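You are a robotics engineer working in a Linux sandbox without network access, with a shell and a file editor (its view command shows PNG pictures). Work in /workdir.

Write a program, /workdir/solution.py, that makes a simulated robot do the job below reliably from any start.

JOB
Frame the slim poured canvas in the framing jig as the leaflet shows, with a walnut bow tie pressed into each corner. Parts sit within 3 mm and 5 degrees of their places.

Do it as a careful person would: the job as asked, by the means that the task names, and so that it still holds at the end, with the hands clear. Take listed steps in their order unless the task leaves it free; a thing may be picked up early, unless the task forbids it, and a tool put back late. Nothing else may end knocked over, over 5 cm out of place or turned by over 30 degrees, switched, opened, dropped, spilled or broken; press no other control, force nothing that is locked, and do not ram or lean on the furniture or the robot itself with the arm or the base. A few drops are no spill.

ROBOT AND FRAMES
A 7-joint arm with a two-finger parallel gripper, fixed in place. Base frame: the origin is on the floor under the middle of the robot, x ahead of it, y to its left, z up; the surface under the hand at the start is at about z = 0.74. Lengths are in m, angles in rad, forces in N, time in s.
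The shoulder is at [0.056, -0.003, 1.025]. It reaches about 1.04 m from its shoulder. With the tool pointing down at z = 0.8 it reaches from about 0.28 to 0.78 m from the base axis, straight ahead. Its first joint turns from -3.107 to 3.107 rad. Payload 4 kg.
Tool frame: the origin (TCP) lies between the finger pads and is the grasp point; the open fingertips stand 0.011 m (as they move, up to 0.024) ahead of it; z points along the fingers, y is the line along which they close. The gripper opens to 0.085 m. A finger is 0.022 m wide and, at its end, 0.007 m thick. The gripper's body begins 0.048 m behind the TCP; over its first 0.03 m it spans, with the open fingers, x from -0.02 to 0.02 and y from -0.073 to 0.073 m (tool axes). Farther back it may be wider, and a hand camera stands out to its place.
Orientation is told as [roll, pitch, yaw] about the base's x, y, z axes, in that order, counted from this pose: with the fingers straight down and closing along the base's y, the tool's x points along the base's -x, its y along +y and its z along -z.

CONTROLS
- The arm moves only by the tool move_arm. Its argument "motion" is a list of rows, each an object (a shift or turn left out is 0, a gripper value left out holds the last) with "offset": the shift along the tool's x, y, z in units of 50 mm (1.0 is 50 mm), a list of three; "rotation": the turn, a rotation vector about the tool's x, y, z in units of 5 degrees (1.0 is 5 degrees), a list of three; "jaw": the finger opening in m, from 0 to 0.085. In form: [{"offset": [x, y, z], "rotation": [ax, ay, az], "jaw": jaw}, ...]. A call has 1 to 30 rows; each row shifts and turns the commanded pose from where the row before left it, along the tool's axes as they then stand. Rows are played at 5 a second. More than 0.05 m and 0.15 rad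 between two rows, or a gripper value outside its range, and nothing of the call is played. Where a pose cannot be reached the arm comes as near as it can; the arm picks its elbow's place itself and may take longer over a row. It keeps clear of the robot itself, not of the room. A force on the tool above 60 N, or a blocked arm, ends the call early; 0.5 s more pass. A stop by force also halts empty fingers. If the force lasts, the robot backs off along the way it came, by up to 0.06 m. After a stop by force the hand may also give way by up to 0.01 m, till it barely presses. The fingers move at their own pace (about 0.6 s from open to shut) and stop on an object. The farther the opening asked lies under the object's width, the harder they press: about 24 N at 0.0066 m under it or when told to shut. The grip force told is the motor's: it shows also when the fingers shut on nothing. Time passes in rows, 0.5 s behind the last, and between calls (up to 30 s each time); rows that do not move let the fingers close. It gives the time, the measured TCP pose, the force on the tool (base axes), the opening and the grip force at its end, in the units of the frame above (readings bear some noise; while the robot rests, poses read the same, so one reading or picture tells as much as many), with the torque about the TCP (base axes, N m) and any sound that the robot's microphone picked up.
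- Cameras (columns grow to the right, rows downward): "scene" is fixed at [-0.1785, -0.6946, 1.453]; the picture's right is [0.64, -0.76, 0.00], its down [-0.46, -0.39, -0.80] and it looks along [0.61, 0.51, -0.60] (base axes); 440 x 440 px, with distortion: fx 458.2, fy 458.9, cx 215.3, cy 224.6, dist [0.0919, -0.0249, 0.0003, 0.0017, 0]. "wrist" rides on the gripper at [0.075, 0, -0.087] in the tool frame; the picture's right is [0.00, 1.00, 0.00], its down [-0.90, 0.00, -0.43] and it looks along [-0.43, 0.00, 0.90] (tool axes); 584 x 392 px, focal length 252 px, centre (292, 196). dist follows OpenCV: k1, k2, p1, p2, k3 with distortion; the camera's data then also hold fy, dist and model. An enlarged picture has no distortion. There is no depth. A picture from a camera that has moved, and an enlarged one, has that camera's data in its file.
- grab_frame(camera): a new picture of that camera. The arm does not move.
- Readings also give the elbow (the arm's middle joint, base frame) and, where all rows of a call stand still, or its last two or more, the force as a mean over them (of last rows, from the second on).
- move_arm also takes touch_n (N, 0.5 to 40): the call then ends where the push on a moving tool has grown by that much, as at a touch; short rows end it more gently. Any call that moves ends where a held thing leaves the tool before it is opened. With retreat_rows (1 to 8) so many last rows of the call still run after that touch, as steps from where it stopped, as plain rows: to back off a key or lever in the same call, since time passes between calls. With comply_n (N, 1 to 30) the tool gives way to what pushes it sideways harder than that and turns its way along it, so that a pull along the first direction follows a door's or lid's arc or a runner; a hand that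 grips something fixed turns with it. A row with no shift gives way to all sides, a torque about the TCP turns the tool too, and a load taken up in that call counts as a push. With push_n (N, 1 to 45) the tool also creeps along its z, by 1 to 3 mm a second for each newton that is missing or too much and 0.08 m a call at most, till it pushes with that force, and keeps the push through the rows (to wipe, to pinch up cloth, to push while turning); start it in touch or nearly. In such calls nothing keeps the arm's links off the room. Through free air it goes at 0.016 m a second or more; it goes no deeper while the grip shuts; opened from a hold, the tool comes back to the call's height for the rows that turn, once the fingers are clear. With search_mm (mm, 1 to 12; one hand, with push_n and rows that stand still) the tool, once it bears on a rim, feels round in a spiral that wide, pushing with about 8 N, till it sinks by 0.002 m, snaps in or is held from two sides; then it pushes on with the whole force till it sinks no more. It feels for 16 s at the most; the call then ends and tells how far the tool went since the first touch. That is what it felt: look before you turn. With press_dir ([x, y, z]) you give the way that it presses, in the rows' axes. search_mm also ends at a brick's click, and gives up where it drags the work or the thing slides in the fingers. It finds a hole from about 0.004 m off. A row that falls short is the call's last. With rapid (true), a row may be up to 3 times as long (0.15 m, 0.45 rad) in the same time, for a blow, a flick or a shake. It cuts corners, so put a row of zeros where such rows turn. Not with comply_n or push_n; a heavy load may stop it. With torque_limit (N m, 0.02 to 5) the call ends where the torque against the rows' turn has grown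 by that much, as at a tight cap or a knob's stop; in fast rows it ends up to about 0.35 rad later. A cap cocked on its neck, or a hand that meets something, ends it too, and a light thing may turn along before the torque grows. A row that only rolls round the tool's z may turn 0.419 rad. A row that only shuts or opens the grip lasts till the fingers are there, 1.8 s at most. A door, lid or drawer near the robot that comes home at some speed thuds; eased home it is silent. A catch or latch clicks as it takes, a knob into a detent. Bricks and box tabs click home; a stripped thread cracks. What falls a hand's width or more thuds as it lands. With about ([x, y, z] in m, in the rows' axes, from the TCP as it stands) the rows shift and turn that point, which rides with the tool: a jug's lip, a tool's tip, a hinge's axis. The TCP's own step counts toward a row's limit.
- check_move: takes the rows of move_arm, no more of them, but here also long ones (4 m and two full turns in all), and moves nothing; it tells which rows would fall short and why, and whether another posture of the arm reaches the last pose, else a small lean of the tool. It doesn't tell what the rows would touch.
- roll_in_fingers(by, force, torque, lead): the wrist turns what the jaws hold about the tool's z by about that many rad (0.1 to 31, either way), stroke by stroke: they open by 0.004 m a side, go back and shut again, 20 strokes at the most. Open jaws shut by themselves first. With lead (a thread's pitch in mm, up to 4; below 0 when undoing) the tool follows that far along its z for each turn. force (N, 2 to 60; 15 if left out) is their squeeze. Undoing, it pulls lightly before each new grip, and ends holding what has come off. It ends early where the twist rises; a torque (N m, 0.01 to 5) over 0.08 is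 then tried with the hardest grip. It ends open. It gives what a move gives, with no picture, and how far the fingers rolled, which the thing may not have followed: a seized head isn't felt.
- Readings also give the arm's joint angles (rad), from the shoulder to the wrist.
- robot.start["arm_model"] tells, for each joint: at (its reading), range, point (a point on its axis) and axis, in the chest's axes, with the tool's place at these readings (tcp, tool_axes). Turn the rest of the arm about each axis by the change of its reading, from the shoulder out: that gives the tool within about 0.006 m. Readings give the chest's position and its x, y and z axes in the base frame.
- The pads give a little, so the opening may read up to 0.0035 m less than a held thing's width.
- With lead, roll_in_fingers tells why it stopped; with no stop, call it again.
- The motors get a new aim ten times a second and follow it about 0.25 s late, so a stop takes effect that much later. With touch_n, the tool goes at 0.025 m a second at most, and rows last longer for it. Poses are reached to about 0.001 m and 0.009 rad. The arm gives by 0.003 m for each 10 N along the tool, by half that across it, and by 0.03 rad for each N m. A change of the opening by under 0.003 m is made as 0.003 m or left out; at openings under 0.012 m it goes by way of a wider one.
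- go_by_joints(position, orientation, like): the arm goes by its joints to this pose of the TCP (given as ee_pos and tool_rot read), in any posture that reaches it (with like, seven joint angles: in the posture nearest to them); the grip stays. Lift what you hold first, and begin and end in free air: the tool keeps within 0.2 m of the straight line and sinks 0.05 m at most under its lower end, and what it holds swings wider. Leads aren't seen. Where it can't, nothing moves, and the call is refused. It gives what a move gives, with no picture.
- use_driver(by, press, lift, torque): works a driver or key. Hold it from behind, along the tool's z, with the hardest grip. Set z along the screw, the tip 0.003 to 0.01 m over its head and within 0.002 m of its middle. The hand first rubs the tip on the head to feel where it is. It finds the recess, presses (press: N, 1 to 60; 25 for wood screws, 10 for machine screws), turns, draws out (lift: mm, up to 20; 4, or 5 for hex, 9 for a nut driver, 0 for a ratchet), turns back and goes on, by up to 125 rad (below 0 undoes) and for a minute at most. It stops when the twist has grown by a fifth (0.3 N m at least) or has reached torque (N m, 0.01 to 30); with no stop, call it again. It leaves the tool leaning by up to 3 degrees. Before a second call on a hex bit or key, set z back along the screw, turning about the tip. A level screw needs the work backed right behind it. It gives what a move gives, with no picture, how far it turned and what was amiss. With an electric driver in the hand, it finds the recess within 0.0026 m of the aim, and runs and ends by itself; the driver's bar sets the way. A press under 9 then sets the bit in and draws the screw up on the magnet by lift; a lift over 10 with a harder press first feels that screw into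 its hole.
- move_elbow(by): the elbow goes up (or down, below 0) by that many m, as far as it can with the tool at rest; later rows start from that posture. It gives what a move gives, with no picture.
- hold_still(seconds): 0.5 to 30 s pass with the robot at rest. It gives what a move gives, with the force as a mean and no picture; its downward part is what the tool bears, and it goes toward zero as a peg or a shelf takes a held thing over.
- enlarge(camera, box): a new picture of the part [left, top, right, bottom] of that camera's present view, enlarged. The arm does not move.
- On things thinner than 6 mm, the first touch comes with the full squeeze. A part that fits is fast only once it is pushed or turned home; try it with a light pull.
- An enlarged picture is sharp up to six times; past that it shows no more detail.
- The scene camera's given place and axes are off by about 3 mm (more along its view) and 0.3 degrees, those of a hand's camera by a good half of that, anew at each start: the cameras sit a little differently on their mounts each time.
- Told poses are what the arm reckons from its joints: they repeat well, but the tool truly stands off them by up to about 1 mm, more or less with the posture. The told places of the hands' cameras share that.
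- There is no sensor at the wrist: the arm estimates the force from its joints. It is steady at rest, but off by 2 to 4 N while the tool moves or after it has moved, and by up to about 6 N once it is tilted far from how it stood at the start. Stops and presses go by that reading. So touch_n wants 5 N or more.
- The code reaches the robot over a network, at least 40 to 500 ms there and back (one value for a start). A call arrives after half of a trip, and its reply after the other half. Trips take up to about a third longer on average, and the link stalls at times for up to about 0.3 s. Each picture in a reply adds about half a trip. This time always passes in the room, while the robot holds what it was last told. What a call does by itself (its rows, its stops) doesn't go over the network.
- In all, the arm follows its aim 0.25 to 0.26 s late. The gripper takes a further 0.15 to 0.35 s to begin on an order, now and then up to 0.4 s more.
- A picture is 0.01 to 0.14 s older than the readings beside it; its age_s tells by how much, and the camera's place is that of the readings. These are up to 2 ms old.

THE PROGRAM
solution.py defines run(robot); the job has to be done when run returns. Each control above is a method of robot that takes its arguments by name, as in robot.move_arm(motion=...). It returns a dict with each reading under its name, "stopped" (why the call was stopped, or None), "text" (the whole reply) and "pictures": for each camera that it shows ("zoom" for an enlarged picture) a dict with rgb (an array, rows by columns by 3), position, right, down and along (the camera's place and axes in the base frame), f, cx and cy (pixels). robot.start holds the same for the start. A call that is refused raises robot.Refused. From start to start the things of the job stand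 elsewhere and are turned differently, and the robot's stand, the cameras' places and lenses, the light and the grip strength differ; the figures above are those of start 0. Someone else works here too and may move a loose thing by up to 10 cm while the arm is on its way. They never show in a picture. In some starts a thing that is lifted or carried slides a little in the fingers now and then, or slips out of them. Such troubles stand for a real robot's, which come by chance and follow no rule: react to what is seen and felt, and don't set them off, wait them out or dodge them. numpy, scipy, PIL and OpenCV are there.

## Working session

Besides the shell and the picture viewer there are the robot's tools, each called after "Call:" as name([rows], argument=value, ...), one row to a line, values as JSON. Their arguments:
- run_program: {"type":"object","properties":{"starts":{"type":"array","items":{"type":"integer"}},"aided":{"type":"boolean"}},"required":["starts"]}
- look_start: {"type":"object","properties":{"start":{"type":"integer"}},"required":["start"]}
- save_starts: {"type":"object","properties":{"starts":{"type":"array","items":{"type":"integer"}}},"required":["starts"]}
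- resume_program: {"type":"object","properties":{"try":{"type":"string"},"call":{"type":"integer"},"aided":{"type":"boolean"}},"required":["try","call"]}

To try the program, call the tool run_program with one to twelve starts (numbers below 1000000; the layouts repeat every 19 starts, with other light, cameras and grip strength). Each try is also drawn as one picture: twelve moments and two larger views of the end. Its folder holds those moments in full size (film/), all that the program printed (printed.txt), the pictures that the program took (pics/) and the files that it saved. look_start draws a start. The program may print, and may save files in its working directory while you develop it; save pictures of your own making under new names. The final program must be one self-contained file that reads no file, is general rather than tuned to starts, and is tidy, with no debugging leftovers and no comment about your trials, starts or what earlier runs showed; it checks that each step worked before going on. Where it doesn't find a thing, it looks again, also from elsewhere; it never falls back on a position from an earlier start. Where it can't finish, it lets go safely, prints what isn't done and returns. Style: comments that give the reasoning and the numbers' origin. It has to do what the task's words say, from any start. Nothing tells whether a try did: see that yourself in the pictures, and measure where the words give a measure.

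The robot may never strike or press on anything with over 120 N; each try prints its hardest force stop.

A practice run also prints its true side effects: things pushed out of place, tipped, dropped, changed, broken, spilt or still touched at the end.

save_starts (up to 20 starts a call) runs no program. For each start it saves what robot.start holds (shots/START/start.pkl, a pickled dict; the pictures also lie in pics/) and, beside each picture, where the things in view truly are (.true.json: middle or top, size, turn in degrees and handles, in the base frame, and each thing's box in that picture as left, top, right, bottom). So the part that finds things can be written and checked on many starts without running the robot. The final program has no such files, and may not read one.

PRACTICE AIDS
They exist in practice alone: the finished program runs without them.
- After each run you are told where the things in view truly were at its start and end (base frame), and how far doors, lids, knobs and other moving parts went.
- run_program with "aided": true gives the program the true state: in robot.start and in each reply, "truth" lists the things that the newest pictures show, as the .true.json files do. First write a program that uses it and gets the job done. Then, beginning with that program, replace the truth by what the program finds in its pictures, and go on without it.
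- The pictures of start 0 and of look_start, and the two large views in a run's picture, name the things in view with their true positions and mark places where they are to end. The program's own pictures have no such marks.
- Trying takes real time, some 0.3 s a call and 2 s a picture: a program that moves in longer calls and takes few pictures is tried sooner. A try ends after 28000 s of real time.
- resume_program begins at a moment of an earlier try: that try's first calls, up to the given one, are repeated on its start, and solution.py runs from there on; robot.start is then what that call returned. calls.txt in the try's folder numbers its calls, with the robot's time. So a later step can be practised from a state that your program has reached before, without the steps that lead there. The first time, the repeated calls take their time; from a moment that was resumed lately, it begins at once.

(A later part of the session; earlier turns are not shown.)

```bash
cd /workdir && cat > /tmp/m.py <<'E'
import numpy as np
# true end poses from run 038: (kind, x, y, z, yaw)
R={
1012:[('L',.555,-.131,.761,-90),('S',.595,-.037,.761,180),('L',.635,-.131,.761,90),('S',.595,-.224,.761,0),('T',.549,-.032,.765,-135),('T',.641,-.032,.765,-45),('T',.641,-.23,.765,42),('T',.549,-.23,.765,135),('C',.595,-.13,.768,-90)],
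1013:[('L',.505,-.18,.761,-90),('S',.545,-.087,.761,180),('L',.585,-.18,.761,90),('S',.544,-.274,.761,0),('T',.499,-.081,.765,-135),('T',.498,-.279,.765,135),('T',.591,-.081,.765,135),('T',.59,-.28,.765,45),('C',.545,-.181,.768,-90)],
1014:[('L',.505,-.08,.761,-90),('S',.545,-.173,.761,0),('L',.585,-.08,.761,90),('S',.545,.013,.761,180),('T',.499,.02,.765,-135),('T',.591,.019,.765,-45),('T',.591,-.179,.765,-137),('T',.499,-.179,.765,136),('C',.546,-.079,.768,-90)],
1015:[('L',.585,-.079,.761,90),('S',.545,.013,.761,180),('L',.505,-.079,.761,-90),('S',.545,-.173,.761,0),('T',.499,.02,.765,45),('T',.499,-.178,.765,-45),('T',.591,-.178,.765,-136),('T',.591,.02,.765,135),('C',.545,-.078,.768,-90)],
1016:[('L',.555,-.031,.761,-90),('S',.596,-.124,.761,0),('L',.635,-.031,.761,90),('S',.595,.063,.761,180),('T',.641,.068,.765,-45),('T',.549,.068,.765,45),('T',.55,-.13,.765,-44),('T',.641,-.13,.765,46),('C',.595,-.03,.768,-90)],
1017:[('L',.635,-.13,.761,90),('S',.595,-.223,.761,0),('L',.554,-.13,.761,-90),('S',.595,-.037,.761,180),('T',.549,-.031,.765,43),('T',.548,-.229,.765,135),('T',.641,-.228,.765,-136),('T',.641,-.03,.765,135),('C',.595,-.13,.768,-90)],
1018:[('L',.635,-.08,.761,90),('S',.595,.013,.761,180),('L',.555,-.081,.761,-90),('S',.595,-.174,.761,0),('T',.641,.019,.765,-45),('T',.641,-.179,.765,-136),('T',.549,.018,.765,44),('T',.548,-.179,.765,-45),('C',.595,-.08,.768,-90)]}
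for s,P in R.items():
    c=np.mean([p[1:3] for p in P if p[0] in 'LS'],0); c=np.round(c/.005)*.005   # jig centres lie on a 5 mm grid
    d=[];a=[]
    for k,x,y,z,w in P:
        sx,sy=np.sign(x-c[0]),np.sign(y-c[1])
        g,gz,gw,per={'L':((sx*.04,0),.761,90*sx,360),'S':((0,sy*.093),.761,180 if sy>0 else 0,360),'T':((sx*.046,sy*.099),.765,-45*sx*sy,180),'C':((0,0),.768,-90,360)}[k]
        d.append(np.linalg.norm([x-c[0]-g[0],y-c[1]-g[1],z-gz])*1e3); a.append(abs((w-gw+per/2)%per-per/2))
    print(s,c,'worst %.1f mm, %.0f deg'%(max(d),max(a)))
E
python /tmp/m.py; md5sum solution.py runs/037_start1000/solution.py runs/038_start1018/solution.py; grep -nE "open\(|truth|pickle|imwrite|\.save\(" solution.py
```

```text
1012 [ 0.595 -0.13 ] worst 1.0 mm, 3 deg
1013 [ 0.545 -0.18 ] worst 1.4 mm, 0 deg
1014 [ 0.545 -0.08 ] worst 1.4 mm, 2 deg
1015 [ 0.545 -0.08 ] worst 2.0 mm, 1 deg
1016 [ 0.595 -0.03 ] worst 1.4 mm, 1 deg
1017 [ 0.595 -0.13 ] worst 1.0 mm, 2 deg
1018 [ 0.595 -0.08 ] worst 1.0 mm, 1 deg
7c188ceea2af70a2a31433397310628f  solution.py
7c188ceea2af70a2a31433397310628f  runs/037_start1000/solution.py
7c188ceea2af70a2a31433397310628f  runs/038_start1018/solution.py
```

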